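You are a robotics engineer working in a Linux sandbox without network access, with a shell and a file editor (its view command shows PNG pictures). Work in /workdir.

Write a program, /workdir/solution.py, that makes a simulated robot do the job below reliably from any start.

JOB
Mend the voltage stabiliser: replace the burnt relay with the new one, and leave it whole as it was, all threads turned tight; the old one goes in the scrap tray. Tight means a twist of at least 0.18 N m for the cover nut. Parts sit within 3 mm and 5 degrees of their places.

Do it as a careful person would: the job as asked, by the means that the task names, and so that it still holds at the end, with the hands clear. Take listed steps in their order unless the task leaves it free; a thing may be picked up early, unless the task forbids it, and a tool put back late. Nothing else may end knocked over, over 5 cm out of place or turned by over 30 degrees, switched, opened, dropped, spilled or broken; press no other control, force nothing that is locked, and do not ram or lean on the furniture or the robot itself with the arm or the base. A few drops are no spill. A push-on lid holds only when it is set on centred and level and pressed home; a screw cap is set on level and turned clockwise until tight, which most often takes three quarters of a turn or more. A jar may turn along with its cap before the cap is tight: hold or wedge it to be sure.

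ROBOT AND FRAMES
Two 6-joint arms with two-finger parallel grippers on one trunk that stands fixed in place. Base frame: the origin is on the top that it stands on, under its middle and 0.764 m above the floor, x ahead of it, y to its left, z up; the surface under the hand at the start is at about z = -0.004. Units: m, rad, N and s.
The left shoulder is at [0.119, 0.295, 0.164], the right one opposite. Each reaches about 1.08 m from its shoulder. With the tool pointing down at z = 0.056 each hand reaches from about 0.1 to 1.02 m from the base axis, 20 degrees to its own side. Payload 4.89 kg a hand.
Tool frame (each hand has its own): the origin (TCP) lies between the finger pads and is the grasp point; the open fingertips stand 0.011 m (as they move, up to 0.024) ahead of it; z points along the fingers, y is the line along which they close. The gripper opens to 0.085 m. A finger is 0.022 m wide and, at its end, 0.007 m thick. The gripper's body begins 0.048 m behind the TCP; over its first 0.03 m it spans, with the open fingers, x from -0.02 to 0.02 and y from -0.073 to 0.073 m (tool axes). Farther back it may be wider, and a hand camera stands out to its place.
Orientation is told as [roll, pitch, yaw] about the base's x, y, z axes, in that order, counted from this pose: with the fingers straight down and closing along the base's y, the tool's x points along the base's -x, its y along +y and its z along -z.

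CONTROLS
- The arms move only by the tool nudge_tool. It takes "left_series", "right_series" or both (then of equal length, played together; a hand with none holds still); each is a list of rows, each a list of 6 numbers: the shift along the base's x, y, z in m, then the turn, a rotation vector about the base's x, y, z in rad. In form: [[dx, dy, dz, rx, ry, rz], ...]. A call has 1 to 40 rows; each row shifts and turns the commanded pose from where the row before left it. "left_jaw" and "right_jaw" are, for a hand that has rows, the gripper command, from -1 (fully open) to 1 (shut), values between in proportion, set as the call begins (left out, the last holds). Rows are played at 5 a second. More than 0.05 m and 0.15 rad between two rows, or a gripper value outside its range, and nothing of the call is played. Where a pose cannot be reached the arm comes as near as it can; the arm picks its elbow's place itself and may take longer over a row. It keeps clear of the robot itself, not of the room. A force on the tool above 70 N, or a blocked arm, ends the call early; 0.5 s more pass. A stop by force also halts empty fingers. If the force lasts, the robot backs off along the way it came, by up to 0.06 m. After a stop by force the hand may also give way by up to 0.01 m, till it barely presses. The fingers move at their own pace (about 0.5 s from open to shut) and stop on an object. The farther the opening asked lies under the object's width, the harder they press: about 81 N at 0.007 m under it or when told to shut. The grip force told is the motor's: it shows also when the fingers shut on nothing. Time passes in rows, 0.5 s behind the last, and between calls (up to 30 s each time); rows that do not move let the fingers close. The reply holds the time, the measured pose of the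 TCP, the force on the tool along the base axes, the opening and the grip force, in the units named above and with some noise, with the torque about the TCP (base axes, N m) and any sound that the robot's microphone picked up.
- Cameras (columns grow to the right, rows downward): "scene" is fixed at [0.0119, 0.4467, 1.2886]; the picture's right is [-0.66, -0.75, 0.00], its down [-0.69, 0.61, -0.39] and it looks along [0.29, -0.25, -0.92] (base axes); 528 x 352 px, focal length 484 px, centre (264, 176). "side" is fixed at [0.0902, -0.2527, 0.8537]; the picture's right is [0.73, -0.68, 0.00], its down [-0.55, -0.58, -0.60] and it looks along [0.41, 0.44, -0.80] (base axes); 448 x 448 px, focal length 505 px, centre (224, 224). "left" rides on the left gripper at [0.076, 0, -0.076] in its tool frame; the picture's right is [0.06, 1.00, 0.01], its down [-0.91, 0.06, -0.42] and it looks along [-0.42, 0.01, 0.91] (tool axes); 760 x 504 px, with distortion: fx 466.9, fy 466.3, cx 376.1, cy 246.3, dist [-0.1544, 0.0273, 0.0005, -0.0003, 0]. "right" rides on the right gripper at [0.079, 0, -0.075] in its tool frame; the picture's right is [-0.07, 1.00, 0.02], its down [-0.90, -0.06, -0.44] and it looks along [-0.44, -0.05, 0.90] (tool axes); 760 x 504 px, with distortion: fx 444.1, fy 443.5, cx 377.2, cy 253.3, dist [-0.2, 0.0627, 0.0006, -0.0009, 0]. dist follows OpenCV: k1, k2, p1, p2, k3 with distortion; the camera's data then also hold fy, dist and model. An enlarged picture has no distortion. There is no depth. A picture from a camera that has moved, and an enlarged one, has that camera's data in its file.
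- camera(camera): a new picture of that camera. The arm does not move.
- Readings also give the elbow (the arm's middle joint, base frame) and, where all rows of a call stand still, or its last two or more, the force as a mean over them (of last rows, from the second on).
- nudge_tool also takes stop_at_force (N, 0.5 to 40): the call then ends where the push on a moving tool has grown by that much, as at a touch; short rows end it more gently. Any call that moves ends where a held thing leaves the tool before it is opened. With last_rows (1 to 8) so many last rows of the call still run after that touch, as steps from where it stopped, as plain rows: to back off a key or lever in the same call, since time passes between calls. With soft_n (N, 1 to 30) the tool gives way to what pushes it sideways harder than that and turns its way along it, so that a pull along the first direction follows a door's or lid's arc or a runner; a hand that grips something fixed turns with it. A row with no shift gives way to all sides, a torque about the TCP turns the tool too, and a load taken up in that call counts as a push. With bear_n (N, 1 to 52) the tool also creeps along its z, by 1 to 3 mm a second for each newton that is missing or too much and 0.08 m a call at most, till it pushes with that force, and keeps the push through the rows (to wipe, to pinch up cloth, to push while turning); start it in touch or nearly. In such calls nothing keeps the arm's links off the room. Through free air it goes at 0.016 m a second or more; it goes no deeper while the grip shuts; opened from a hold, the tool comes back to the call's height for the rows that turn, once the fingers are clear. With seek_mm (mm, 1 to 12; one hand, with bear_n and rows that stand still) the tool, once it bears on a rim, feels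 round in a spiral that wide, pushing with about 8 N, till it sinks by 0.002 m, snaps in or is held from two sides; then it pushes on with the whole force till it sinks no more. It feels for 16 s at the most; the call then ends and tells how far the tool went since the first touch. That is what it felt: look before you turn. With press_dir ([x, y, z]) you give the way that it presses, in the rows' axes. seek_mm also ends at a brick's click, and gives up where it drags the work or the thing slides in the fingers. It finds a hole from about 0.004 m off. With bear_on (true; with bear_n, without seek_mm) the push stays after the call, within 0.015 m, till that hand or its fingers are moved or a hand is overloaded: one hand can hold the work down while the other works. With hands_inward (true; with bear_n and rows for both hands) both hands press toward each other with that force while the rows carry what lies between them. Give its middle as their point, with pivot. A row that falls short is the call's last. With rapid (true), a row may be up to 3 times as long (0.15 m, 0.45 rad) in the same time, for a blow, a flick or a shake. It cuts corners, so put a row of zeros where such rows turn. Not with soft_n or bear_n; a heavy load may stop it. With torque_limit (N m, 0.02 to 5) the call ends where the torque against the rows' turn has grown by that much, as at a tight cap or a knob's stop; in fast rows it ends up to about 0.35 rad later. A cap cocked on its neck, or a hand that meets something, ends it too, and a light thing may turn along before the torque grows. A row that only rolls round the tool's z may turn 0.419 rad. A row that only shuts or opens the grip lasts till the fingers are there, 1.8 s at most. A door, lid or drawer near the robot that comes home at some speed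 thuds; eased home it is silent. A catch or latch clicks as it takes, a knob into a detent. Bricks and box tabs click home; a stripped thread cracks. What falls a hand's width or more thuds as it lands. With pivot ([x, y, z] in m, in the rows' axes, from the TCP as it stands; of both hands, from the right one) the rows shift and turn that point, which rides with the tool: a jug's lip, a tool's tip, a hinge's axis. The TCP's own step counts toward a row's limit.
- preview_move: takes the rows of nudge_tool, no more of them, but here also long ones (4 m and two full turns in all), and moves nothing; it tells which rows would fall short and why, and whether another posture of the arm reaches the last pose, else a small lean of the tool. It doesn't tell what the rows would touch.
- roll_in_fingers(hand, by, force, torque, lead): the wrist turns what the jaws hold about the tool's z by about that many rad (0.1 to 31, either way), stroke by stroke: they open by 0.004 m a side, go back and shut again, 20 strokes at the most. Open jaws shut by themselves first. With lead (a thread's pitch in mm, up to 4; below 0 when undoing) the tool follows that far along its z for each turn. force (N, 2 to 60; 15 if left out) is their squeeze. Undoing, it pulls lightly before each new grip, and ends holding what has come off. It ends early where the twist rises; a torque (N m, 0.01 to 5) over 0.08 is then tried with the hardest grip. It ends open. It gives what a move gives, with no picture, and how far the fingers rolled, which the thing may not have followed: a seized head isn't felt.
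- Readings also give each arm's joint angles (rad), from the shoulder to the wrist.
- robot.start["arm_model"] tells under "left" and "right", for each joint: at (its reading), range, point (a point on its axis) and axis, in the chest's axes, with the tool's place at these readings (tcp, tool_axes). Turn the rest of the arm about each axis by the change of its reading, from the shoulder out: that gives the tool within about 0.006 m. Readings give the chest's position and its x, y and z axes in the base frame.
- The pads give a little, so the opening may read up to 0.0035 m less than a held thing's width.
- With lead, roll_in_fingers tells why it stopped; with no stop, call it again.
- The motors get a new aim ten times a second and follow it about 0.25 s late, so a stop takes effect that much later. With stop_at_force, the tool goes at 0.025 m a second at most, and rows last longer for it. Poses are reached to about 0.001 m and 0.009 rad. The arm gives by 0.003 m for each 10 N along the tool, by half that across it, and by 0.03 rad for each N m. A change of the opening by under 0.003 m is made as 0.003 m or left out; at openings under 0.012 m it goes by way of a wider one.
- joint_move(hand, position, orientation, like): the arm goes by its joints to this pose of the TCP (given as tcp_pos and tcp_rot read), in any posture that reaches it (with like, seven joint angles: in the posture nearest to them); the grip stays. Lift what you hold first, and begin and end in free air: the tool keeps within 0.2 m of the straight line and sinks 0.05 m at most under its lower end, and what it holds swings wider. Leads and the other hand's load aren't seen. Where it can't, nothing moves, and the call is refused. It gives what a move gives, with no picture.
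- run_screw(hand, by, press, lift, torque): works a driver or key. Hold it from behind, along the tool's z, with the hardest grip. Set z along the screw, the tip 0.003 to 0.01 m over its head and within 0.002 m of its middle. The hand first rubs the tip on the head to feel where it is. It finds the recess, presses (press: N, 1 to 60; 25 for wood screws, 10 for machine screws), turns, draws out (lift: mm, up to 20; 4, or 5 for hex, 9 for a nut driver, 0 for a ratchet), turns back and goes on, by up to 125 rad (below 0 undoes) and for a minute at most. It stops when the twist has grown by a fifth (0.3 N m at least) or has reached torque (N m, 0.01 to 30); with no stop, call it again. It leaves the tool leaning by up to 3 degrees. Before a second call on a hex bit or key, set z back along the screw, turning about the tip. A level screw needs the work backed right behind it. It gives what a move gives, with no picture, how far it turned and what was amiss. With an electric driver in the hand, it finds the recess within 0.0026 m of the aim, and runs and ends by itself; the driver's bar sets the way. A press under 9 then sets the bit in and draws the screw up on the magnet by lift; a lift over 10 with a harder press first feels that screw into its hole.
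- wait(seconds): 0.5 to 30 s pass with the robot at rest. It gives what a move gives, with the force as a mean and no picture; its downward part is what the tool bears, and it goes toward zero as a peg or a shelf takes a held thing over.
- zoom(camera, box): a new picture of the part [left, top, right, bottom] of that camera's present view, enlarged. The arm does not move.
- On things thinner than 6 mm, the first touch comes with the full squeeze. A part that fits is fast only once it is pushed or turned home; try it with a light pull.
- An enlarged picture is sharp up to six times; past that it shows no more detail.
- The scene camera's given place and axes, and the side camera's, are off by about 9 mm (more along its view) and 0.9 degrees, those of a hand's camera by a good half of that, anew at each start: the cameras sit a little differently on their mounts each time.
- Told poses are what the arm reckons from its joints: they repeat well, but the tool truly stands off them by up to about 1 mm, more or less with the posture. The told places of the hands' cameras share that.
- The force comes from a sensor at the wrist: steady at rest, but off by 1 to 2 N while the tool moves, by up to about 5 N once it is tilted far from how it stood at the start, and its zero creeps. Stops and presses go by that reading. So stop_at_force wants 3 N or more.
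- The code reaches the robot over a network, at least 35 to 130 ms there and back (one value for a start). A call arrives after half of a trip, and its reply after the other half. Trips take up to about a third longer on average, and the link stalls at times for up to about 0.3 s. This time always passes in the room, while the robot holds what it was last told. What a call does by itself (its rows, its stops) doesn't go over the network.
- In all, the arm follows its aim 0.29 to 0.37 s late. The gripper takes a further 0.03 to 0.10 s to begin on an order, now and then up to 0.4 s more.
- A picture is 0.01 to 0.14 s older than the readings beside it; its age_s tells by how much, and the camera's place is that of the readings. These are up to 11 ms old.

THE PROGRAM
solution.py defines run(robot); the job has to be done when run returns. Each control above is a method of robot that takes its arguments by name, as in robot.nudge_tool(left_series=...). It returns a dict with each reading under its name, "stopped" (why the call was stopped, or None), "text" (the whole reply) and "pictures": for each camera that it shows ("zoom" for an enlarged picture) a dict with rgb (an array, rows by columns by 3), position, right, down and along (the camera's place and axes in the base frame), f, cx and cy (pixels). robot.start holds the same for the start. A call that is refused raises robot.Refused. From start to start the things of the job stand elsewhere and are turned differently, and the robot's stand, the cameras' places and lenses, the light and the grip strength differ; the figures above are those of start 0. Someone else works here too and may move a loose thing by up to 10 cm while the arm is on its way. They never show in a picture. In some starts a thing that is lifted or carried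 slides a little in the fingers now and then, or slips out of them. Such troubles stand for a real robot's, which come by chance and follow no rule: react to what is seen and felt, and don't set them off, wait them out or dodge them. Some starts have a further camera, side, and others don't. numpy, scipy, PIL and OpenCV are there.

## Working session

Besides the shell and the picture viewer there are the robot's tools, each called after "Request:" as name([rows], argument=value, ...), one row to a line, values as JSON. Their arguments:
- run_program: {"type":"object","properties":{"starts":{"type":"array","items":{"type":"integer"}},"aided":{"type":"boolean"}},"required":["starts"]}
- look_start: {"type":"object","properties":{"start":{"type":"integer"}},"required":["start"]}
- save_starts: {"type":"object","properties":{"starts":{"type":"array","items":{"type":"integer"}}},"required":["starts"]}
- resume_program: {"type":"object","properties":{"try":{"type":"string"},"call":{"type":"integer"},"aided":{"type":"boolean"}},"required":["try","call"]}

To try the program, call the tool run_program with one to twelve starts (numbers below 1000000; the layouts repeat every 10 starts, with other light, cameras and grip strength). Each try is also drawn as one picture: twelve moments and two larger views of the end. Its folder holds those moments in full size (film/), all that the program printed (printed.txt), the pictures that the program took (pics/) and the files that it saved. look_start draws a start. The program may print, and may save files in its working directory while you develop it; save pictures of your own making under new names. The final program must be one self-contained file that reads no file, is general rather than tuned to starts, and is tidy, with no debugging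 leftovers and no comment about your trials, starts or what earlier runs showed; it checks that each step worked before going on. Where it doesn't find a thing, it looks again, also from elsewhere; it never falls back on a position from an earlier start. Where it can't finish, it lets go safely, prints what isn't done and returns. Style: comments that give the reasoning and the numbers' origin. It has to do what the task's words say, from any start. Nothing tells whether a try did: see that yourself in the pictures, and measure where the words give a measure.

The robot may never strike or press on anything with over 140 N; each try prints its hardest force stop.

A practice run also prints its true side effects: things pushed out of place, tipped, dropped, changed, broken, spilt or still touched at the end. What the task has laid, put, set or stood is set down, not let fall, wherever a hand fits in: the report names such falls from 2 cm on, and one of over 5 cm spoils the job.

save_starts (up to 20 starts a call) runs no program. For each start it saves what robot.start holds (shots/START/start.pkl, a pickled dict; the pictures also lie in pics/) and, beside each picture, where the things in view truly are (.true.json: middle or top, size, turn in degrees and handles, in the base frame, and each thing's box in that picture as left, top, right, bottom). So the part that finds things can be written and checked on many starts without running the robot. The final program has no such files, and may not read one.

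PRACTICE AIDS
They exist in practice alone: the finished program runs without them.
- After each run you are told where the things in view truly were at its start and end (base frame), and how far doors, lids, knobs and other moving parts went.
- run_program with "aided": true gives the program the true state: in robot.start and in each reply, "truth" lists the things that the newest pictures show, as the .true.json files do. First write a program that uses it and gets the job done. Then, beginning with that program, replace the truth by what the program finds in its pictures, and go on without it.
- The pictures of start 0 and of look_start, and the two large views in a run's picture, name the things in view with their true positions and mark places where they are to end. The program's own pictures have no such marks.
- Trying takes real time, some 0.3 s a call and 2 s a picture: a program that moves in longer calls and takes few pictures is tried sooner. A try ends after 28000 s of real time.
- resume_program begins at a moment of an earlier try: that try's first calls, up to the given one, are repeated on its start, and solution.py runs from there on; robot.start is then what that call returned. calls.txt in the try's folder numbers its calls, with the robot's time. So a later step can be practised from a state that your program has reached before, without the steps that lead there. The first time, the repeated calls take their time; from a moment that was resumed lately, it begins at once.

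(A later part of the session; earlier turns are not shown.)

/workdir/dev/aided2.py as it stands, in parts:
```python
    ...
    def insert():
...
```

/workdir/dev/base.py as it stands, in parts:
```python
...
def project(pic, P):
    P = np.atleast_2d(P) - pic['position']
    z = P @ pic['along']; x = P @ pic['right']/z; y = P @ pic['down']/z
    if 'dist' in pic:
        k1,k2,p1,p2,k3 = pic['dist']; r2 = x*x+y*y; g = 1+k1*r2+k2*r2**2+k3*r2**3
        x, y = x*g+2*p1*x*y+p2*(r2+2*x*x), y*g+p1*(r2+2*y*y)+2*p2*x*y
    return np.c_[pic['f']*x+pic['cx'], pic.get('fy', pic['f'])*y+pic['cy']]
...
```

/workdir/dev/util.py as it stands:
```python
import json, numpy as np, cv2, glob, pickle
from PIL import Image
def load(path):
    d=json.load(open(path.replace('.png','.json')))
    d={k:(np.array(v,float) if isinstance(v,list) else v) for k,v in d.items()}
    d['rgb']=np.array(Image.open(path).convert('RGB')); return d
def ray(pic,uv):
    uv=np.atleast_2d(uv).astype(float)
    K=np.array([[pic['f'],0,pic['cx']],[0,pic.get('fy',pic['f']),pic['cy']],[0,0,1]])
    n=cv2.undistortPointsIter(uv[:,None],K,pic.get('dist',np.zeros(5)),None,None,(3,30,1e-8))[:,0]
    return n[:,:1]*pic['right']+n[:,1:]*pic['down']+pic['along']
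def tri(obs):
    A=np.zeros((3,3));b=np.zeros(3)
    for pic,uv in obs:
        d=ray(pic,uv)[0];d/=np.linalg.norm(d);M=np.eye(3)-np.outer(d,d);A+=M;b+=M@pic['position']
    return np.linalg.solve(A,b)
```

Request:
run_program(starts=[0])

```text
start 0: the program ran to its end; ended at 23 s after 14 calls; force stops 0; side effects: none; picture: runs/009_start0/film.png
truly, at the start (base frame, m): stabiliser chassis middle [0.413, 0.147, 0.042], turned -110.0 degrees; stabiliser cover middle [0.412, 0.147, 0.052], turned -110.0 degrees; new relay middle [0.314, -0.081, 0.009], turned -75.0 degrees; cover nut middle [0.451, 0.133, 0.084], turned -110.0 degrees; scrap top [0.364, 0.345, 0.0], turned -91.0 degrees; stabiliser leaflet middle [0.688, 0.032, 0.128], turned -90.0 degrees; scrap tray middle [0.364, 0.345, 0.01], turned -91.0 degrees; white lamp wire middle [0.777, 0.795, 0.206]
truly, at the end (base frame, m): stabiliser chassis middle [0.413, 0.147, 0.042], turned -110.0 degrees; stabiliser cover middle [0.412, 0.147, 0.052], turned -110.0 degrees; new relay middle [0.314, -0.081, 0.009], turned -75.0 degrees; cover nut middle [0.451, 0.133, 0.084], turned -110.0 degrees; scrap top [0.364, 0.345, 0.0], turned -91.0 degrees; stabiliser leaflet middle [0.688, 0.032, 0.128], turned -90.0 degrees; scrap tray middle [0.364, 0.345, 0.01], turned -91.0 degrees
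```

```bash
cd /workdir && python3 - <<'E'
import sys; sys.path.insert(0,'dev')
from util import *
from base import project
ims=[]
for f in sorted(glob.glob('runs/009_start0/pics/*_zoom.png')):
    p=load(f); k=1500
    xs=np.arange(-0.13,0.13,1/k); zs=np.arange(0.22,-0.04,-1/k)
    Xg,Zg=np.meshgrid(xs,zs); uv=project(p,np.c_[Xg.ravel()+0.42,np.full(Xg.size,-0.05),Zg.ravel()+0.25]).reshape(*Xg.shape,2).astype(np.float32)
    im=cv2.remap((255*(p['rgb']/255)**0.6).astype(np.uint8),uv[...,0],uv[...,1],cv2.INTER_LINEAR)
    for x in np.arange(-0.12,0.13,0.02):
        for z in np.arange(-0.02,0.22,0.02): cv2.circle(im,(int((x+0.13)*k),int((0.22-z)*k)),1,(0,255,0) if abs(x)>1e-6 and abs(z)>1e-6 else (255,255,0),-1)
    ims.append(im)
Image.fromarray(np.hstack(ims)).save('tmp/a.png')
E
```

```text
(no output)
```

View /workdir/tmp/a.png

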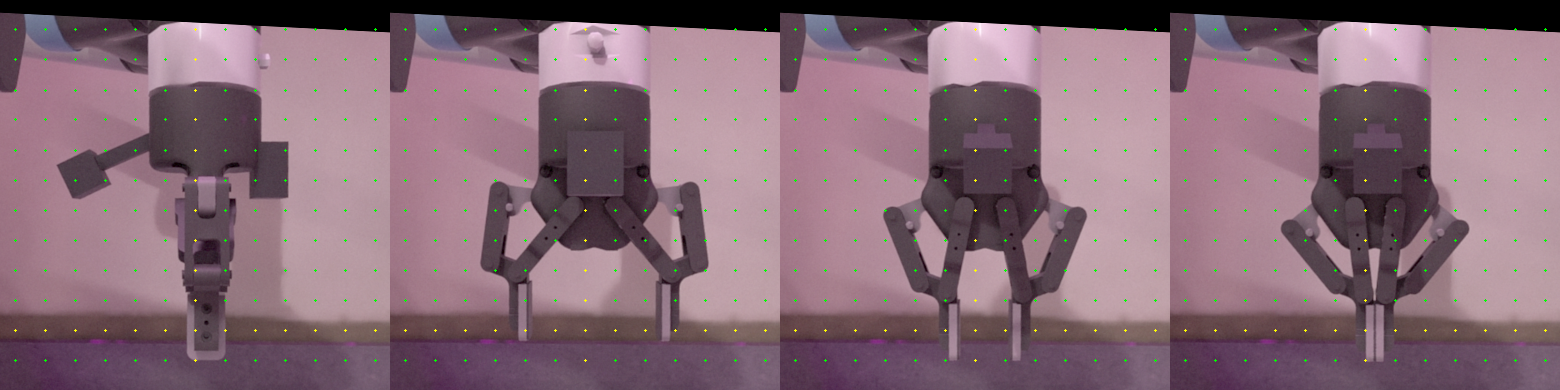

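```bash
cd /workdir && ls && ls dev runs shots && cat dev/p1_motion.py
```

```text
dev
pics
runs
shots
solution.py
start0
tmp
dev:
aided1.py
aided2.py
base.py
exp2.py
mont.py
p1_motion.py
trace.py
util.py

runs:
002_start0
003_start0
004_start0
005_start0
006_start0
006_start1
006_start5
006_start8
007_start4
008_start0
008_start1
008_start2
008_start3
008_start4
008_start5
008_start7
008_start8
008_start9
009_start0

shots:
0
1
10
11
12
13
14
15
16
17
18
19
2
3
4
5
6
7
8
9
import itertools

import cv2
import numpy as np
from scipy import ndimage
from scipy.optimize import least_squares
from scipy.spatial.transform import Rotation

X, Y, Z = np.eye(3)


class Trouble(Exception):
    """A step did not work; it may work when it is begun afresh."""


# ---------------------------------------------------------------- geometry
# A pose is a 4 x 4 matrix, in the base frame unless its name says otherwise.

def rot(vector):
    return Rotation.from_rotvec(vector).as_matrix()


def turn_between(a, b):
    """The rotation vector, in base axes, that turns pose a into pose b."""
    return Rotation.from_matrix(b[:3, :3] @ a[:3, :3].T).as_rotvec()


def pose(place=(0, 0, 0), axes=np.eye(3)):
    result = np.eye(4)
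    result[:3, :3], result[:3, 3] = axes, place
    return result


def inv(frame):
    return pose(-frame[:3, :3].T @ frame[:3, 3], frame[:3, :3].T)


def apply(frame, points):
    return np.asarray(points, float) @ frame[:3, :3].T + frame[:3, 3]


def shifted(frame, shift):
    return pose(frame[:3, 3] + shift, frame[:3, :3])


def at_height(frame, z):
    return shifted(frame, (z - frame[2, 3]) * Z)


def level(x, y, z, yaw):
    return pose((x, y, z), rot(yaw * Z))


def heading(vector):
    return np.arctan2(vector[1], vector[0])


def tilt(frame):
    return np.arccos(np.clip(frame[2, 2], -1, 1))


def unit(vectors):
    return vectors / (np.linalg.norm(vectors, axis=-1, keepdims=True) + 1e-12)


def hand_pose(place, yaw, lean=0.0):
    """Fingers down, camera looking toward yaw; lean > 0 tips the hand to the camera's side."""
    return pose(place, rot(yaw * Z) @ rot(-lean * Y) @ np.diag([-1.0, 1.0, -1.0]))


def tip_length(width):
    """How far the fingertips stand ahead of the TCP: their links swing on an arc."""
    return np.interp(width, [0.025, 0.033, 0.045, 0.06, 0.085], [0.024, 0.0235, 0.0218, 0.0189, 0.011])


# -------------------------------------------------------------------- arms

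class Arm:
    """One arm: moves it through poses and keeps track of the pose last commanded.

    Rows shift the commanded pose, which the joints miss by up to 1 mm. Steering from single
    readings would add that miss a second time, so the command is tracked and only drawn toward
    the running mean of the readings.
    """

    def __init__(self, robot, side, readings):
        self.robot, self.side, self.readings = robot, side, readings
        model = robot.start["arm_model"][side]
        joints = np.array(model["point"]) + robot.start["chest position"]
        tcp = np.array(model["tcp"]) + robot.start["chest position"]
        across = np.array(model["axis"][1])
        self.base = joints[0]
        self.offsets = (joints[[1, 4, 5]] - self.base) @ across
        self.links = [np.linalg.norm(np.cross(joints[b] - joints[a], across))
                      for a, b in ((1, 3), (3, 4), (5, 6))]
        self.hand_length = np.linalg.norm(tcp - joints[6])
        self.aim, self.samples = self.pose, 1

    def read(self, name):
        return np.array(self.readings[f"{self.side}_{name}"])

    @property
    def pose(self):
        axes = Rotation.from_euler("xyz", self.read("tcp_rot")).as_matrix()
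        return pose(self.read("tcp_pos"), axes @ np.diag([-1.0, 1.0, -1.0]))

    @property
    def width(self):
        return float(self.read("gripper_width"))

    @property
    def holding(self):
        """The motor's force also shows on shut, empty fingers; nothing here is under 8 mm."""
        return self.read("finger_force") > 8 and self.width > 0.008

    def wrist(self, place, pointing):
        """Middle of the wrist, normal of the arm's plane and direction of the last link."""
        middle = place - self.hand_length * pointing
        reach = (middle - self.base)[:2]
        bearing = heading(reach) - np.arcsin(np.clip(self.offsets[2] / np.linalg.norm(reach), -1, 1))
        across = rot(bearing * Z) @ Y
        return middle, across, unit(np.cross(pointing, across))

    def roll(self, frame):
        """The last joint's angle about the tool's z; its stops are at +-3.05 rad."""
        link = self.wrist(frame[:3, 3], frame[:3, 2])[2]
        return np.arctan2(link @ frame[:3, 1], -link @ frame[:3, 0])

    def rolled(self, place, pointing, roll):
        link = self.wrist(place, pointing)[2]
        return pose(place, np.column_stack([-link, np.cross(link, pointing), pointing]) @ rot(roll * Z))

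    def between(self, start, end, step=0.04, turn=0.13):
        """Poses on the straight way. The last joint turns evenly, so it never meets its stop."""
        rolls = self.roll(start), self.roll(end)

        def poses(count):
            mixes = [(start * (1 - t) + end * t, rolls[0] * (1 - t) + rolls[1] * t)
                     for t in np.linspace(0, 1, count + 1)]
            return [self.rolled(mix[:3, 3], unit(mix[:3, 2]), roll) for mix, roll in mixes]

        fastest = 6 * max(np.linalg.norm(turn_between(a, b)) for a, b in itertools.pairwise(poses(6)))
        length = np.linalg.norm(end[:3, 3] - start[:3, 3])
        return poses(max(1, int(np.ceil(max(length / step, fastest / turn) - 1e-6))))[1:]

    def note(self, reply):
        self.readings.update(reply)
        return reply

    def resync(self):
        self.aim, self.samples = self.pose, 1

    def rows(self, poses):
        return [np.r_[b[:3, 3] - a[:3, 3], turn_between(a, b)].round(6).tolist()
                for a, b in itertools.pairwise([self.aim] + poses)]

    def play(self, poses, width=None, **options):
        """One call of nudge_tool through the given poses."""
        options[f"{self.side}_series"] = self.rows(poses)
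        if width is not None:
            options[f"{self.side}_jaw"] = float(np.clip(1 - 2 * width / 0.085, -1, 1))
        reply = self.note(self.robot.nudge_tool(**options))
        miss = self.pose[:3, 3] - poses[-1][:3, 3]
        free = np.linalg.norm(self.read("force")) < 3
        if reply["stopped"] or "bear_n" in options or (free and np.linalg.norm(miss) > 0.004):
            self.resync()
        elif free:
            self.samples = min(self.samples + 1, 5)
            twist = turn_between(poses[-1], self.pose) / self.samples
            self.aim = pose(poses[-1][:3, 3] + miss / self.samples, rot(twist) @ poses[-1][:3, :3])
        else:
            self.aim = poses[-1]
        if "left the tool" in (reply["stopped"] or ""):
            raise Trouble("it slipped out of the fingers")
        return reply

    def go(self, *targets, width=None, step=0.04, turn=0.13):
        """Moves through free air; any stop on the way is trouble."""
        poses = []
        for start, end in itertools.pairwise((self.aim,) + targets):
            poses += self.between(start, end, step, turn)
        for first in range(0, len(poses), 40):
            reply = self.play(poses[first:first + 40], width)
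            if reply["stopped"]:
                raise Trouble(reply["stopped"])
        if np.linalg.norm(self.pose[:3, 3] - targets[-1][:3, 3]) > 0.008:
            raise Trouble(f"the {self.side} hand fell short of its goal")

    def feel(self, shift, force=4, step=0.002):
        """Moves gently by shift, or until it touches something; tells whether it touched."""
        poses = self.between(self.aim, shifted(self.aim, shift), step)
        return any(self.play(poses[first:first + 40], stop_at_force=force)["stopped"]
                   for first in range(0, len(poses), 40))

    def set_width(self, width):
        """Three still rows cover the gripper's delay of up to 0.5 s."""
        self.play([self.aim] * 3, width)

    def reaches(self, *targets):
        poses = []
        for start, end in itertools.pairwise((self.aim,) + targets):
            poses += self.between(start, end, 0.15, 0.5)
        try:
            reply = self.robot.preview_move(**{f"{self.side}_series": self.rows(poses)})
        except self.robot.Refused:
            return False
        return "fall short" not in reply["text"]
```

```bash
cd /workdir && cat dev/trace.py && cat dev/aided2.py && nproc && free -g
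```

```text
# ---- development tracing
import builtins as _b
_LOG = open('trace.txt', 'w', buffering=1)
def print(*a, **k): _b.print(*a, file=_LOG)
class _Trace:
    def __init__(s, robot):
        s._r = robot; s.start = dict(robot.start); s.Refused = robot.Refused; s.n = 0; s.truth = {}; s.log=[]
        if 'arm_model' not in s.start: s.start['arm_model'] = _ARM_MODEL
        s._take(robot.start)
    def _take(s, rep):
        for x in rep.get('truth') or []: s.truth[x['name']] = x
    def __getattr__(s, name):
        f = getattr(s._r, name)
        def call(**kw):
            try: rep = f(**kw)
            except s.Refused as e:
                print('REFUSED', name, e); raise
            s.n += 1; s._take(rep)
            if name in ('camera','zoom'):
                s.log.append({'n':s.n,'name':name,'kw':kw,**{k:v for k,v in rep.items() if k not in('pictures','text')}})
                return rep
            if name == 'preview_move':
                print('#%d preview'%s.n, rep['text'][:110]); return rep
            h = 'left' if 'left_series' in kw or kw.get('hand')=='left' else 'right'
            o = {k:(round(v,3) if isinstance(v,float) else v) for k,v in kw.items() if 'series' not in k and k!='hand'}
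            ex = [l for l in rep['text'].split('\n') if not l.startswith(('left_','right_','chest','clock','right joints','left joints'))]
            ex = ' | '.join(ex).replace('the force on the tool changed by as much as was asked; the commanded pose now lies on the row\'s line, as far along as the tool got','TOUCH')
            print('#%d t%.0f %s %s'%(s.n,rep['clock'],name[:5],h[0]), rep[h+'_tcp_pos'], rep[h+'_tcp_rot'], 'F', rep[h+'_force'], 'T', rep[h+'_wrist_torque'], 'w', rep[h+'_gripper_width'], rep[h+'_finger_force'], o or '', ex)
            return rep
        return call
_ARM_MODEL = {'left': {'at': [-0.44, -0.15586, 0.00017, 1.78826, 1.63171, 1.57149, -0.43947], 'range': [[-2.96706, 2.96706], [-1.65806, 1.95477], [0.0, 0.0], [0.03491, 2.86234], [-1.15192, 4.76475], [-2.96706, 2.96706], [-3.05433, 3.05433]], 'point': [[0.06, 0.42, 0.0], [0.1188, 0.2951, 0.0], [0.1188, 0.2951, 0.0], [0.0033, 0.3856, 0.4199], [0.3572, 0.5522, 0.3958], [0.4114, 0.4373, 0.3958], [0.5017, 0.48, 0.2957]], 'axis': [[0.0, 0.0, -1.0], [-0.426, 0.9047, 0.0], [0.0, 0.0, 0.0], [-0.426, 0.9047, 0.0], [0.426, -0.9047, 0.0], [0.9047, 0.426, -0.0006], [0.0008, -0.0004, 1.0]], 'slides': [False, False, False, False, False, False, False], 'tcp': [0.5016, 0.48, 0.1537], 'tool_axes': [[-1.0, -0.0005, 0.0008], [-0.0005, 1.0, 0.0004], [-0.0008, 0.0004, -1.0]]}, 'right': {'at': [0.54, 0.17942, 0.0, 1.54985, 1.72857, 1.57097, 0.53931], 'range': [[-2.96706, 2.96706], [-1.65806, 1.95477], [0.0, 0.0], [0.03491, 2.86234], [-1.15192, 4.76475], [-2.96706, 2.96706], [-3.05433, 3.05433]], 'point': [[0.06, -0.42, 0.0], [-0.0109, -0.3016, 0.0], [-0.0109, -0.3016, 0.0], [0.1215, -0.375, 0.4182], [0.4535, -0.176, 0.3563], [0.3882, -0.0671, 0.3563], [0.4739, -0.0157, 0.2563]], 'axis': [[0.0, 0.0, 1.0], [-0.5141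, 0.8577, 0.0], [0.0, 0.0, 0.0], [-0.5141, 0.8577, 0.0], [0.5141, -0.8577, 0.0], [-0.8577, -0.5141, 0.0007], [-0.0005, -0.0005, -1.0]], 'slides': [False, False, False, False, False, False, False], 'tcp': [0.4738, -0.0158, 0.1142], 'tool_axes': [[-1.0, -0.0007, 0.0005], [-0.0007, 1.0, -0.0005], [-0.0005, -0.0005, -1.0]]}}
def V(*a): return np.array(a,float)
def project(pic, P):
    P = np.atleast_2d(P) - pic['position']
    z = P @ pic['along']; x = P @ pic['right']/z; y = P @ pic['down']/z
    if 'dist' in pic:
        k1,k2,p1,p2,k3 = pic['dist']; r2 = x*x+y*y; g = 1+k1*r2+k2*r2**2+k3*r2**3
        x, y = x*g+2*p1*x*y+p2*(r2+2*x*x), y*g+p1*(r2+2*y*y)+2*p2*x*y
    return np.c_[pic['f']*x+pic['cx'], pic.get('fy', pic['f'])*y+pic['cy']]
def run(robot):
    import pickle
    robot=_Trace(robot)
    try: job(robot)
    finally: pickle.dump(robot.log,open('log.pkl','wb'))
def job(robot):
    T=robot.truth; rd=dict(robot.start); A=Arm(robot,'right',rd); L=Arm(robot,'left',rd)
    def cam(c='right'): return A.note(robot.camera(camera=c))['pictures'][c]
    def zoom(P,half=70):
        u=project(cam(),P)[0]
        robot.zoom(camera='right',box=[int(x) for x in (max(0,u[0]-half*1.5),max(0,u[1]-half),min(760,u[0]+half*1.5),min(504,u[1]+half))])
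    def tr(*names):
        for n in names: t=T[n]; print('   TRUE',n,t['centre'],t['yaw'],t['tilt'],t['foot_top_z'])
    ch=T['stabiliser chassis']; zt=ch['foot_top_z'][0]; s=ch['size'][0]/0.178; H=zt+0.18
    def frame(n='stabiliser chassis'):
        ch=T[n]; a=np.radians(ch['yaw']); o=V(*ch['centre'][:2],ch['foot_top_z'][0])
        return a,(lambda u,v,z: o+rot(a*Z)@V(u,v,z)*s)
    def travel(g,w=None,h=None):
        h=h or H
        A.go(at_height(A.aim,max(h,A.aim[2,3])),at_height(g,max(h,g[2,3])),g,width=w)
    def retry(f,name):
        for i in range(3):
            try: return f()
            except Trouble as e:
                print('TROUBLE',e); A.go(shifted(A.aim,0.03*Z),width=0.085); cam(); cam('scene'); tr(name,'stabiliser chassis')
                robot.wait(seconds=2); cam(); cam('scene'); tr(name)
                if T[name]['tilt']>3 and name!='burnt relay': raise
    a,at=frame()
    rel=V(*T['new relay']['centre'])
    park=V(0.40,-0.28,zt) if rel[0]>0.25 else V(0.27,-0.22,zt)
    nutspot=V(0.2,0.02,zt) if rel[0]>0.25 else V(0.2,0.15,zt)
    A.go(at_height(A.aim,0.34))
    for x,y,yw in ((0.36,-0.28,1.57),(0.36,-0.08,1.57),(0.38,0.14,1.57),(0.33,0.05,0),(0.36,-0.05,-1.3)):
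        A.go(hand_pose((x,y,0.34),yw)); cam()
    # stand the relay up
    ry=np.radians(T['new relay']['yaw'])
    A.go(hand_pose(rel+0.09*Z,ry+np.pi)); cam(); A.go(hand_pose(rel+0.09*Z,ry)); cam()
    def stand():
        rel=V(*T['new relay']['centre']); ry=np.radians(T['new relay']['yaw']); d=V(np.cos(ry),np.sin(ry),0)
        g=hand_pose(rel-d*0.007+0.002*Z,ry,np.radians(35)); g=shifted(g,-g[:3,2]*0.014)
        travel(shifted(g,0.03*Z),0.055,h=zt+0.1); A.go(g,step=0.01); A.set_width(0); cam()
        c=pose(rel); ax=np.cross(Z,d)
        g2=pose(rel+(0.022*s-0.0135*s)*Z,rot((-1.0-ry)*Z)@rot(ax*np.pi/2))@inv(c)@g
        A.go(shifted(g,0.025*Z),shifted(g2,0.015*Z),shifted(g2,0.006*Z)); cam(); tr('new relay')
        A.feel(-0.015*Z); A.set_width(0.06); A.go(shifted(A.aim,0.06*Z)); cam(); tr('new relay')
        A.go(at_height(A.aim,H))
    retry(stand,'new relay')
    # nut
    travel(hand_pose(at(0,0,0.17),a+np.pi),0.085); cam(); travel(hand_pose(at(0,0.02,0.17),a+np.pi/2)); cam()
    a,at=frame(); nut=V(*T['cover nut']['centre']); tr('cover nut')
    g=hand_pose((nut[0],nut[1],T['cover nut']['foot_top_z'][0]+0.026),a+np.pi/2)
    A.go(shifted(g,0.03*Z),g,width=0.036,step=0.02)
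    def spin(to,w,pre,dz=0,**kw):
        r0=A.roll(A.aim); n=int(np.ceil(abs(to-r0)/0.41)); p=shifted(A.aim,dz*Z)
        return A.play([A.aim]*pre+[p]+[p@pose(axes=rot(Z*(to-r0)*(i+1)/n)) for i in range(n)],w,**kw)
    for k in range(6):
        spin(2.9,0.035,1); spin(-2.9,0.018,3,0.0009)
    for i in range(4):
        r=A.note(robot.roll_in_fingers(hand='right',by=-31,force=30,lead=-1.0)); A.resync()
        if r['stopped']: break
    def nut_away():
        if not A.holding:
            n=T['cover nut']; travel(hand_pose((*n['centre'][:2],n['foot_top_z'][0]+0.026),1.57),0.045); A.set_width(0)
        A.go(at_height(A.aim,zt+0.15)); cam(); tr('cover nut')
        travel(hand_pose(nutspot+0.035*Z,1.57),h=zt+0.15); cam(); tr('cover nut'); A.feel(-0.02*Z); A.set_width(0.045); A.go(at_height(A.aim,0.08)); cam(); tr('cover nut')
    retry(nut_away,'cover nut')
    def cover_up():
        a,at=frame('stabiliser cover'); travel(hand_pose(at(0,-0.006,0.165),a+np.pi),0.045); cam()
        a,at=frame('stabiliser cover'); g=hand_pose(at(0,-0.006,0.0735)+0.028*Z,a+np.pi); travel(g); A.set_width(0); cam(); tr('stabiliser cover')
        A.go(at_height(g,zt+0.205),step=0.015); cam(); tr('stabiliser cover')
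    def cover_off():
        cover_up(); travel(hand_pose(park+0.112*Z,1.57)); cam(); tr('stabiliser cover'); A.feel(-0.03*Z,5); A.set_width(0.045)
    retry(cover_off,'stabiliser cover')
    travel(hand_pose(at(0,0,0.17),a+np.pi/2),0.085); cam(); travel(hand_pose(at(0.02,0,0.15),a+np.pi)); cam(); a,at=frame(); tr('burnt relay','stabiliser chassis')
    old=V(*T['burnt relay']['centre']); g=hand_pose(old+0.006*Z,a+np.pi,np.radians(32)); g=shifted(g,-g[:3,2]*0.012); g_old=g
    travel(shifted(g,-g[:3,2]*0.05),0.048,h=zt+0.13); A.go(g,step=0.015)
    home=L.aim; gl=hand_pose(at(0.004,-0.018,0.018)+0.024*Z,a)
    try:
        L.reaches(at_height(gl,0.2),gl)
        L.go(at_height(gl,0.25),width=0); L.go(shifted(gl,0.06*Z),step=0.03); L.feel(-0.05*Z,6,0.005); L.feel(-0.02*Z,5); print(gl[:3,3])
    except Trouble as e: print('LEFT',e); return
    L.play([L.aim]*5,bear_n=48,bear_on=True); cam('scene'); cam('left')
    A.set_width(0)
    for i in range(14):
        r=A.play([shifted(A.aim,0.0015*Z)]*3); print('      L',r['left_force'],r['left_tcp_pos'])
        if 'pop' in r['text']: break
    cam(); tr('burnt relay','stabiliser chassis')
    L.go(at_height(gl,0.25)); L.go(hand_pose((0.45,0.55,0.32),0))
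    def scrap():
        if not A.holding: return
        A.go(at_height(A.aim,zt+0.15)); cam(); tr('burnt relay')
        tray=V(*T['scrap']['top'])
        for yw in (2.3,3.0,1.6,3.5):
            g=hand_pose(tray+0.048*Z,yw,np.radians(32))
            if A.reaches(at_height(g,zt+0.15),g): break
        travel(g,h=zt+0.15); cam(); tr('burnt relay'); A.feel(-0.03*Z); A.set_width(0.05); A.go(at_height(A.aim,H)); cam(); tr('burnt relay')
    retry(scrap,'burnt relay')
    travel(hand_pose(at(0.03,-0.015,0.13),a+np.pi/2),0.085); zoom(at(0.044,-0.015,0.025)); travel(hand_pose(at(0.03,-0.015,0.13),a+np.pi),h=0.1); zoom(at(0.044,-0.015,0.025))
    def insert():
        n=T['new relay']; yw=(np.radians(n['yaw'])+0.3)%np.pi-0.3
        travel(hand_pose(V(*n['centre'])+0.1*Z,yw),0.06); cam(); n=T['new relay']; tr('new relay'); yw=(np.radians(n['yaw'])+0.3)%np.pi-0.3
        g=hand_pose(V(*n['centre'])+0.02*Z,yw); travel(g,h=zt+0.1); A.set_width(0); cam()
        a,at=frame(); g=hand_pose(at(0.0437,-0.015,0.044)+0.02*Z,a+np.pi)
        travel(shifted(g,0.02*Z),h=zt+0.16); cam(); tr('new relay'); print('home z',g[2,3], old)
        A.feel(-0.025*Z,6); cam(); tr('new relay')
        for i in range(14):
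            r=A.play([shifted(A.aim,-0.0015*Z)]*3)
            if r['right_force'][2]>45: break
        cam(); tr('new relay')
        for i in range(14):
            r=A.play([shifted(A.aim,0.002*Z)]*3)
            if r['right_force'][2]<-4: break
        A.set_width(0.05); A.go(at_height(A.aim,H)); cam(); tr('new relay','stabiliser chassis')
    retry(insert,'new relay')
    def cover_on():
        cover_up(); a,at=frame(); g=hand_pose(at(0,-0.006,0.08)+0.028*Z,a+np.pi)
        A.go(at_height(g,zt+0.205)); cam(); tr('stabiliser cover'); print('home z',g[2,3])
        A.go(shifted(g,0.025*Z),step=0.015); cam(); tr('stabiliser cover'); A.feel(-0.035*Z,8); cam(); tr('stabiliser cover')
        if A.pose[2,3]>g[2,3]+0.002:
            A.play([A.aim]*3,bear_n=10,seek_mm=4); cam(); tr('stabiliser cover')
        A.set_width(0.04); A.go(at_height(A.aim,H)); cam(); tr('stabiliser cover')
    retry(cover_on,'stabiliser cover')
    def nut_on():
        n=T['cover nut']; travel(hand_pose(V(*n['centre'])+0.08*Z,1.57),0.045); zoom(n['centre']); n=T['cover nut']; tr('cover nut')
        travel(hand_pose((*n['centre'][:2],n['foot_top_z'][0]+0.027),1.57),0.045,h=0.06); A.set_width(0); cam()
        a,at=frame(); g=hand_pose(at(0,0.0405,0.092)+0.027*Z,a+np.pi/2); travel(shifted(g,0.01*Z),h=zt+0.15); cam(); tr('cover nut'); print('stud z',g[2,3])
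        A.feel(-0.025*Z); cam(); tr('cover nut')
        A.play([A.aim]*3,bear_n=8,seek_mm=3); cam(); tr('cover nut')
        for i in range(6):
            r=A.note(robot.roll_in_fingers(hand='right',by=31,force=20,lead=1.0,torque=0.25)); A.resync(); cam(); tr('cover nut')
            if r['stopped']: break
    retry(nut_on,'cover nut')
    A.go(at_height(A.aim,H),width=0.05); cam(); tr('cover nut','stabiliser cover','stabiliser chassis')
2
               total        used        free      shared  buff/cache   available
Mem:               3           0           3           0           0           3
Swap:              0           0           0
```

View /workdir/start0/pics/000_scene.png

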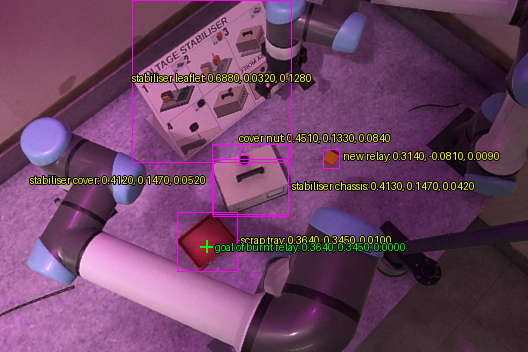

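```bash
cd /workdir && ls runs/008_start3 runs/008_start3/pics runs/008_start3/film runs/006_start5/pics && cat runs/008_start3/trace.txt | cut -c1-260 | tail -50; cat dev/util.py dev/mont.py
```

```text
runs/006_start5/pics:
000_left.json
000_left.png
000_right.json
000_right.png
000_scene.json
000_scene.png
000_side.json
000_side.png
003_right.json
003_right.png
006_right.json
006_right.png
008_right.json
008_right.png
010_right.json
010_right.png
013_right.json
013_right.png
015_right.json
015_right.png
018_right.json
018_right.png
020_right.json
020_right.png
026_right.json
026_right.png
029_right.json
029_right.png
031_right.json
031_right.png
032_zoom.json
032_zoom.png
057_right.json
057_right.png
061_right.json
061_right.png
068_right.json
068_right.png
072_right.json
072_right.png
078_right.json
078_right.png
081_right.json
081_right.png
084_right.json
084_right.png
089_right.json
089_right.png
091_right.json
091_right.png
094_right.json
094_right.png
104_scene.json
104_scene.png
105_left.json
105_left.png
123_right.json
123_right.png

runs/008_start3:
calls.txt
film
film.png
log.pkl
pics
printed.txt
solution.py

runs/008_start3/film:
00_0s.png
01_11s.png
02_25s.png
03_37s.png
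04_53s.png
05_70s.png
06_88s.png
07_105s.png
08_159s.png
09_180s.png
10_198s.png
11_220s.png

runs/008_start3/pics:
000_left.json
000_left.png
000_right.json
000_right.png
000_scene.json
000_scene.png
000_side.json
000_side.png
003_right.json
003_right.png
006_right.json
006_right.png
008_right.json
008_right.png
011_right.json
011_right.png
013_right.json
013_right.png
016_right.json
016_right.png
019_right.json
019_right.png
024_right.json
024_right.png
026_right.json
026_right.png
031_right.json
031_right.png
035_right.json
035_right.png
037_right.json
037_right.png
061_right.json
061_right.png
063_right.json
063_right.png
068_right.json
068_right.png
070_right.json
070_right.png
073_right.json
073_right.png
076_right.json
076_right.png
078_right.json
078_right.png
083_right.json
083_right.png
085_right.json
085_right.png
095_scene.json
095_scene.png
096_left.json
096_left.png
113_right.json
113_right.png
import json, numpy as np, cv2, glob, pickle
from PIL import Image
def load(path):
    d=json.load(open(path.replace('.png','.json')))
    d={k:(np.array(v,float) if isinstance(v,list) else v) for k,v in d.items()}
    d['rgb']=np.array(Image.open(path).convert('RGB')); return d
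def ray(pic,uv):
    uv=np.atleast_2d(uv).astype(float)
    K=np.array([[pic['f'],0,pic['cx']],[0,pic.get('fy',pic['f']),pic['cy']],[0,0,1]])
    n=cv2.undistortPointsIter(uv[:,None],K,pic.get('dist',np.zeros(5)),None,None,(3,30,1e-8))[:,0]
    return n[:,:1]*pic['right']+n[:,1:]*pic['down']+pic['along']
def tri(obs):
    A=np.zeros((3,3));b=np.zeros(3)
    for pic,uv in obs:
        d=ray(pic,uv)[0];d/=np.linalg.norm(d);M=np.eye(3)-np.outer(d,d);A+=M;b+=M@pic['position']
    return np.linalg.solve(A,b)
import sys
from PIL import Image, ImageDraw
def mont(files,out,cols=2,scale=1.0,rot=False,label=True):
    ims=[Image.open(f).convert('RGB') for f in files]
    if rot: ims=[i.rotate(180) for i in ims]
    ims=[i.resize((int(i.width*scale),int(i.height*scale)),Image.LANCZOS) for i in ims]
    w=max(i.width for i in ims);h=max(i.height for i in ims)
    W=Image.new('RGB',(w*cols,h*((len(ims)+cols-1)//cols)))
    for k,(i,f) in enumerate(zip(ims,files)):
        if label: ImageDraw.Draw(i).text((3,3),f.replace('runs/','').replace('/pics',''),fill=(255,255,0))
        W.paste(i,((k%cols)*w,(k//cols)*h))
    W.save(out)
if __name__=='__main__':
    a=sys.argv
    mont(a[5:],a[1],int(a[2]),float(a[3]),a[4]=='1')cat: runs/008_start3/trace.txt: No such file or directory
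```

```bash
cd /workdir && python3 dev/mont.py tmp/m.png 3 0.62 0 runs/008_start3/pics/{003,006,008,011,013,016,019,031,035,037,083,085}_right.png && tail -30 runs/008_start3/printed.txt | cut -c1-250
```

```text
      L [-1.3, 1.9, 3.8] [0.3325, 0.1966, 0.0412]
#87 t211 nudge r [0.3457, 0.1482, 0.0595] [0.004, -0.565, 1.762] F [1.1, -3.0, -11.1] T [0.11, 0.11, 0.01] w 0.032 50.3  stops so far: 1, the hardest at 70 N
      L [-1.2, 0.5, 6.0] [0.3328, 0.196, 0.0421]
#88 t213 nudge r [0.3454, 0.1486, 0.0604] [0.004, -0.564, 1.763] F [1.4, -3.0, -13.3] T [0.11, 0.11, 0.0] w 0.032 50.0  stops so far: 1, the hardest at 70 N
      L [-1.7, 1.4, 7.3] [0.3328, 0.1962, 0.0426]
#89 t214 nudge r [0.3453, 0.1481, 0.0618] [0.002, -0.564, 1.763] F [3.5, -0.5, -16.6] T [0.13, 0.07, -0.05] w 0.032 50.4  stops so far: 1, the hardest at 70 N
      L [-4.7, 0.9, 12.0] [0.3326, 0.196, 0.0434]
#90 t215 nudge r [0.3454, 0.1484, 0.0628] [0.002, -0.562, 1.763] F [2.2, -2.5, -15.9] T [0.09, -0.04, -0.07] w 0.032 49.7  stops so far: 1, the hardest at 70 N
      L [-3.2, 1.9, 10.9] [0.3329, 0.1961, 0.0442]
#91 t216 nudge r [0.3452, 0.1483, 0.0642] [0.002, -0.562, 1.763] F [3.4, -1.5, -16.5] T [0.1, 0.04, -0.04] w 0.032 50.0  stops so far: 1, the hardest at 70 N
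      L [-3.4, 1.8, 12.1] [0.333, 0.196, 0.0445]
#92 t218 nudge r [0.3453, 0.1485, 0.0704] [0.004, -0.567, 1.763] F [0.5, -0.3, -0.5] T [0.06, 0.12, 0.01] w 0.032 49.6  heard: pop | stops so far: 1, the hardest at 70 N
      L [-0.3, -0.1, 0.5] [0.3327, 0.196, 0.0405]
   TRUE burnt relay [0.343, 0.157, 0.055] -79.0 0 [0.033, 0.076]
   TRUE stabiliser chassis [0.35, 0.202, 0.041] -80.0 0 [-0.004, 0.086]
#94 t219 nudge l [0.3331, 0.1946, 0.2383] [0.001, -0.005, -1.377] F [0.0, 0.1, -0.2] T [-0.01, 0.0, 0.0] w 0.0 37.5  stops so far: 1, the hardest at 70 N
Traceback (most recent call last):
  File "solution.py", line 250, in run
    try: job(robot)
         ~~~^^^^^^^
  File "solution.py", line 334, in job
    L.go(at_height(gl,0.25)); L.go(hand_pose((0.45,0.55,0.32),0))
    ~~~~^^^^^^^^^^^^^^^^^^^^
  File "solution.py", line 187, in go
    raise Trouble(f"the {self.side} hand fell short of its goal")
<run_path>.Trouble: the left hand fell short of its goal
```

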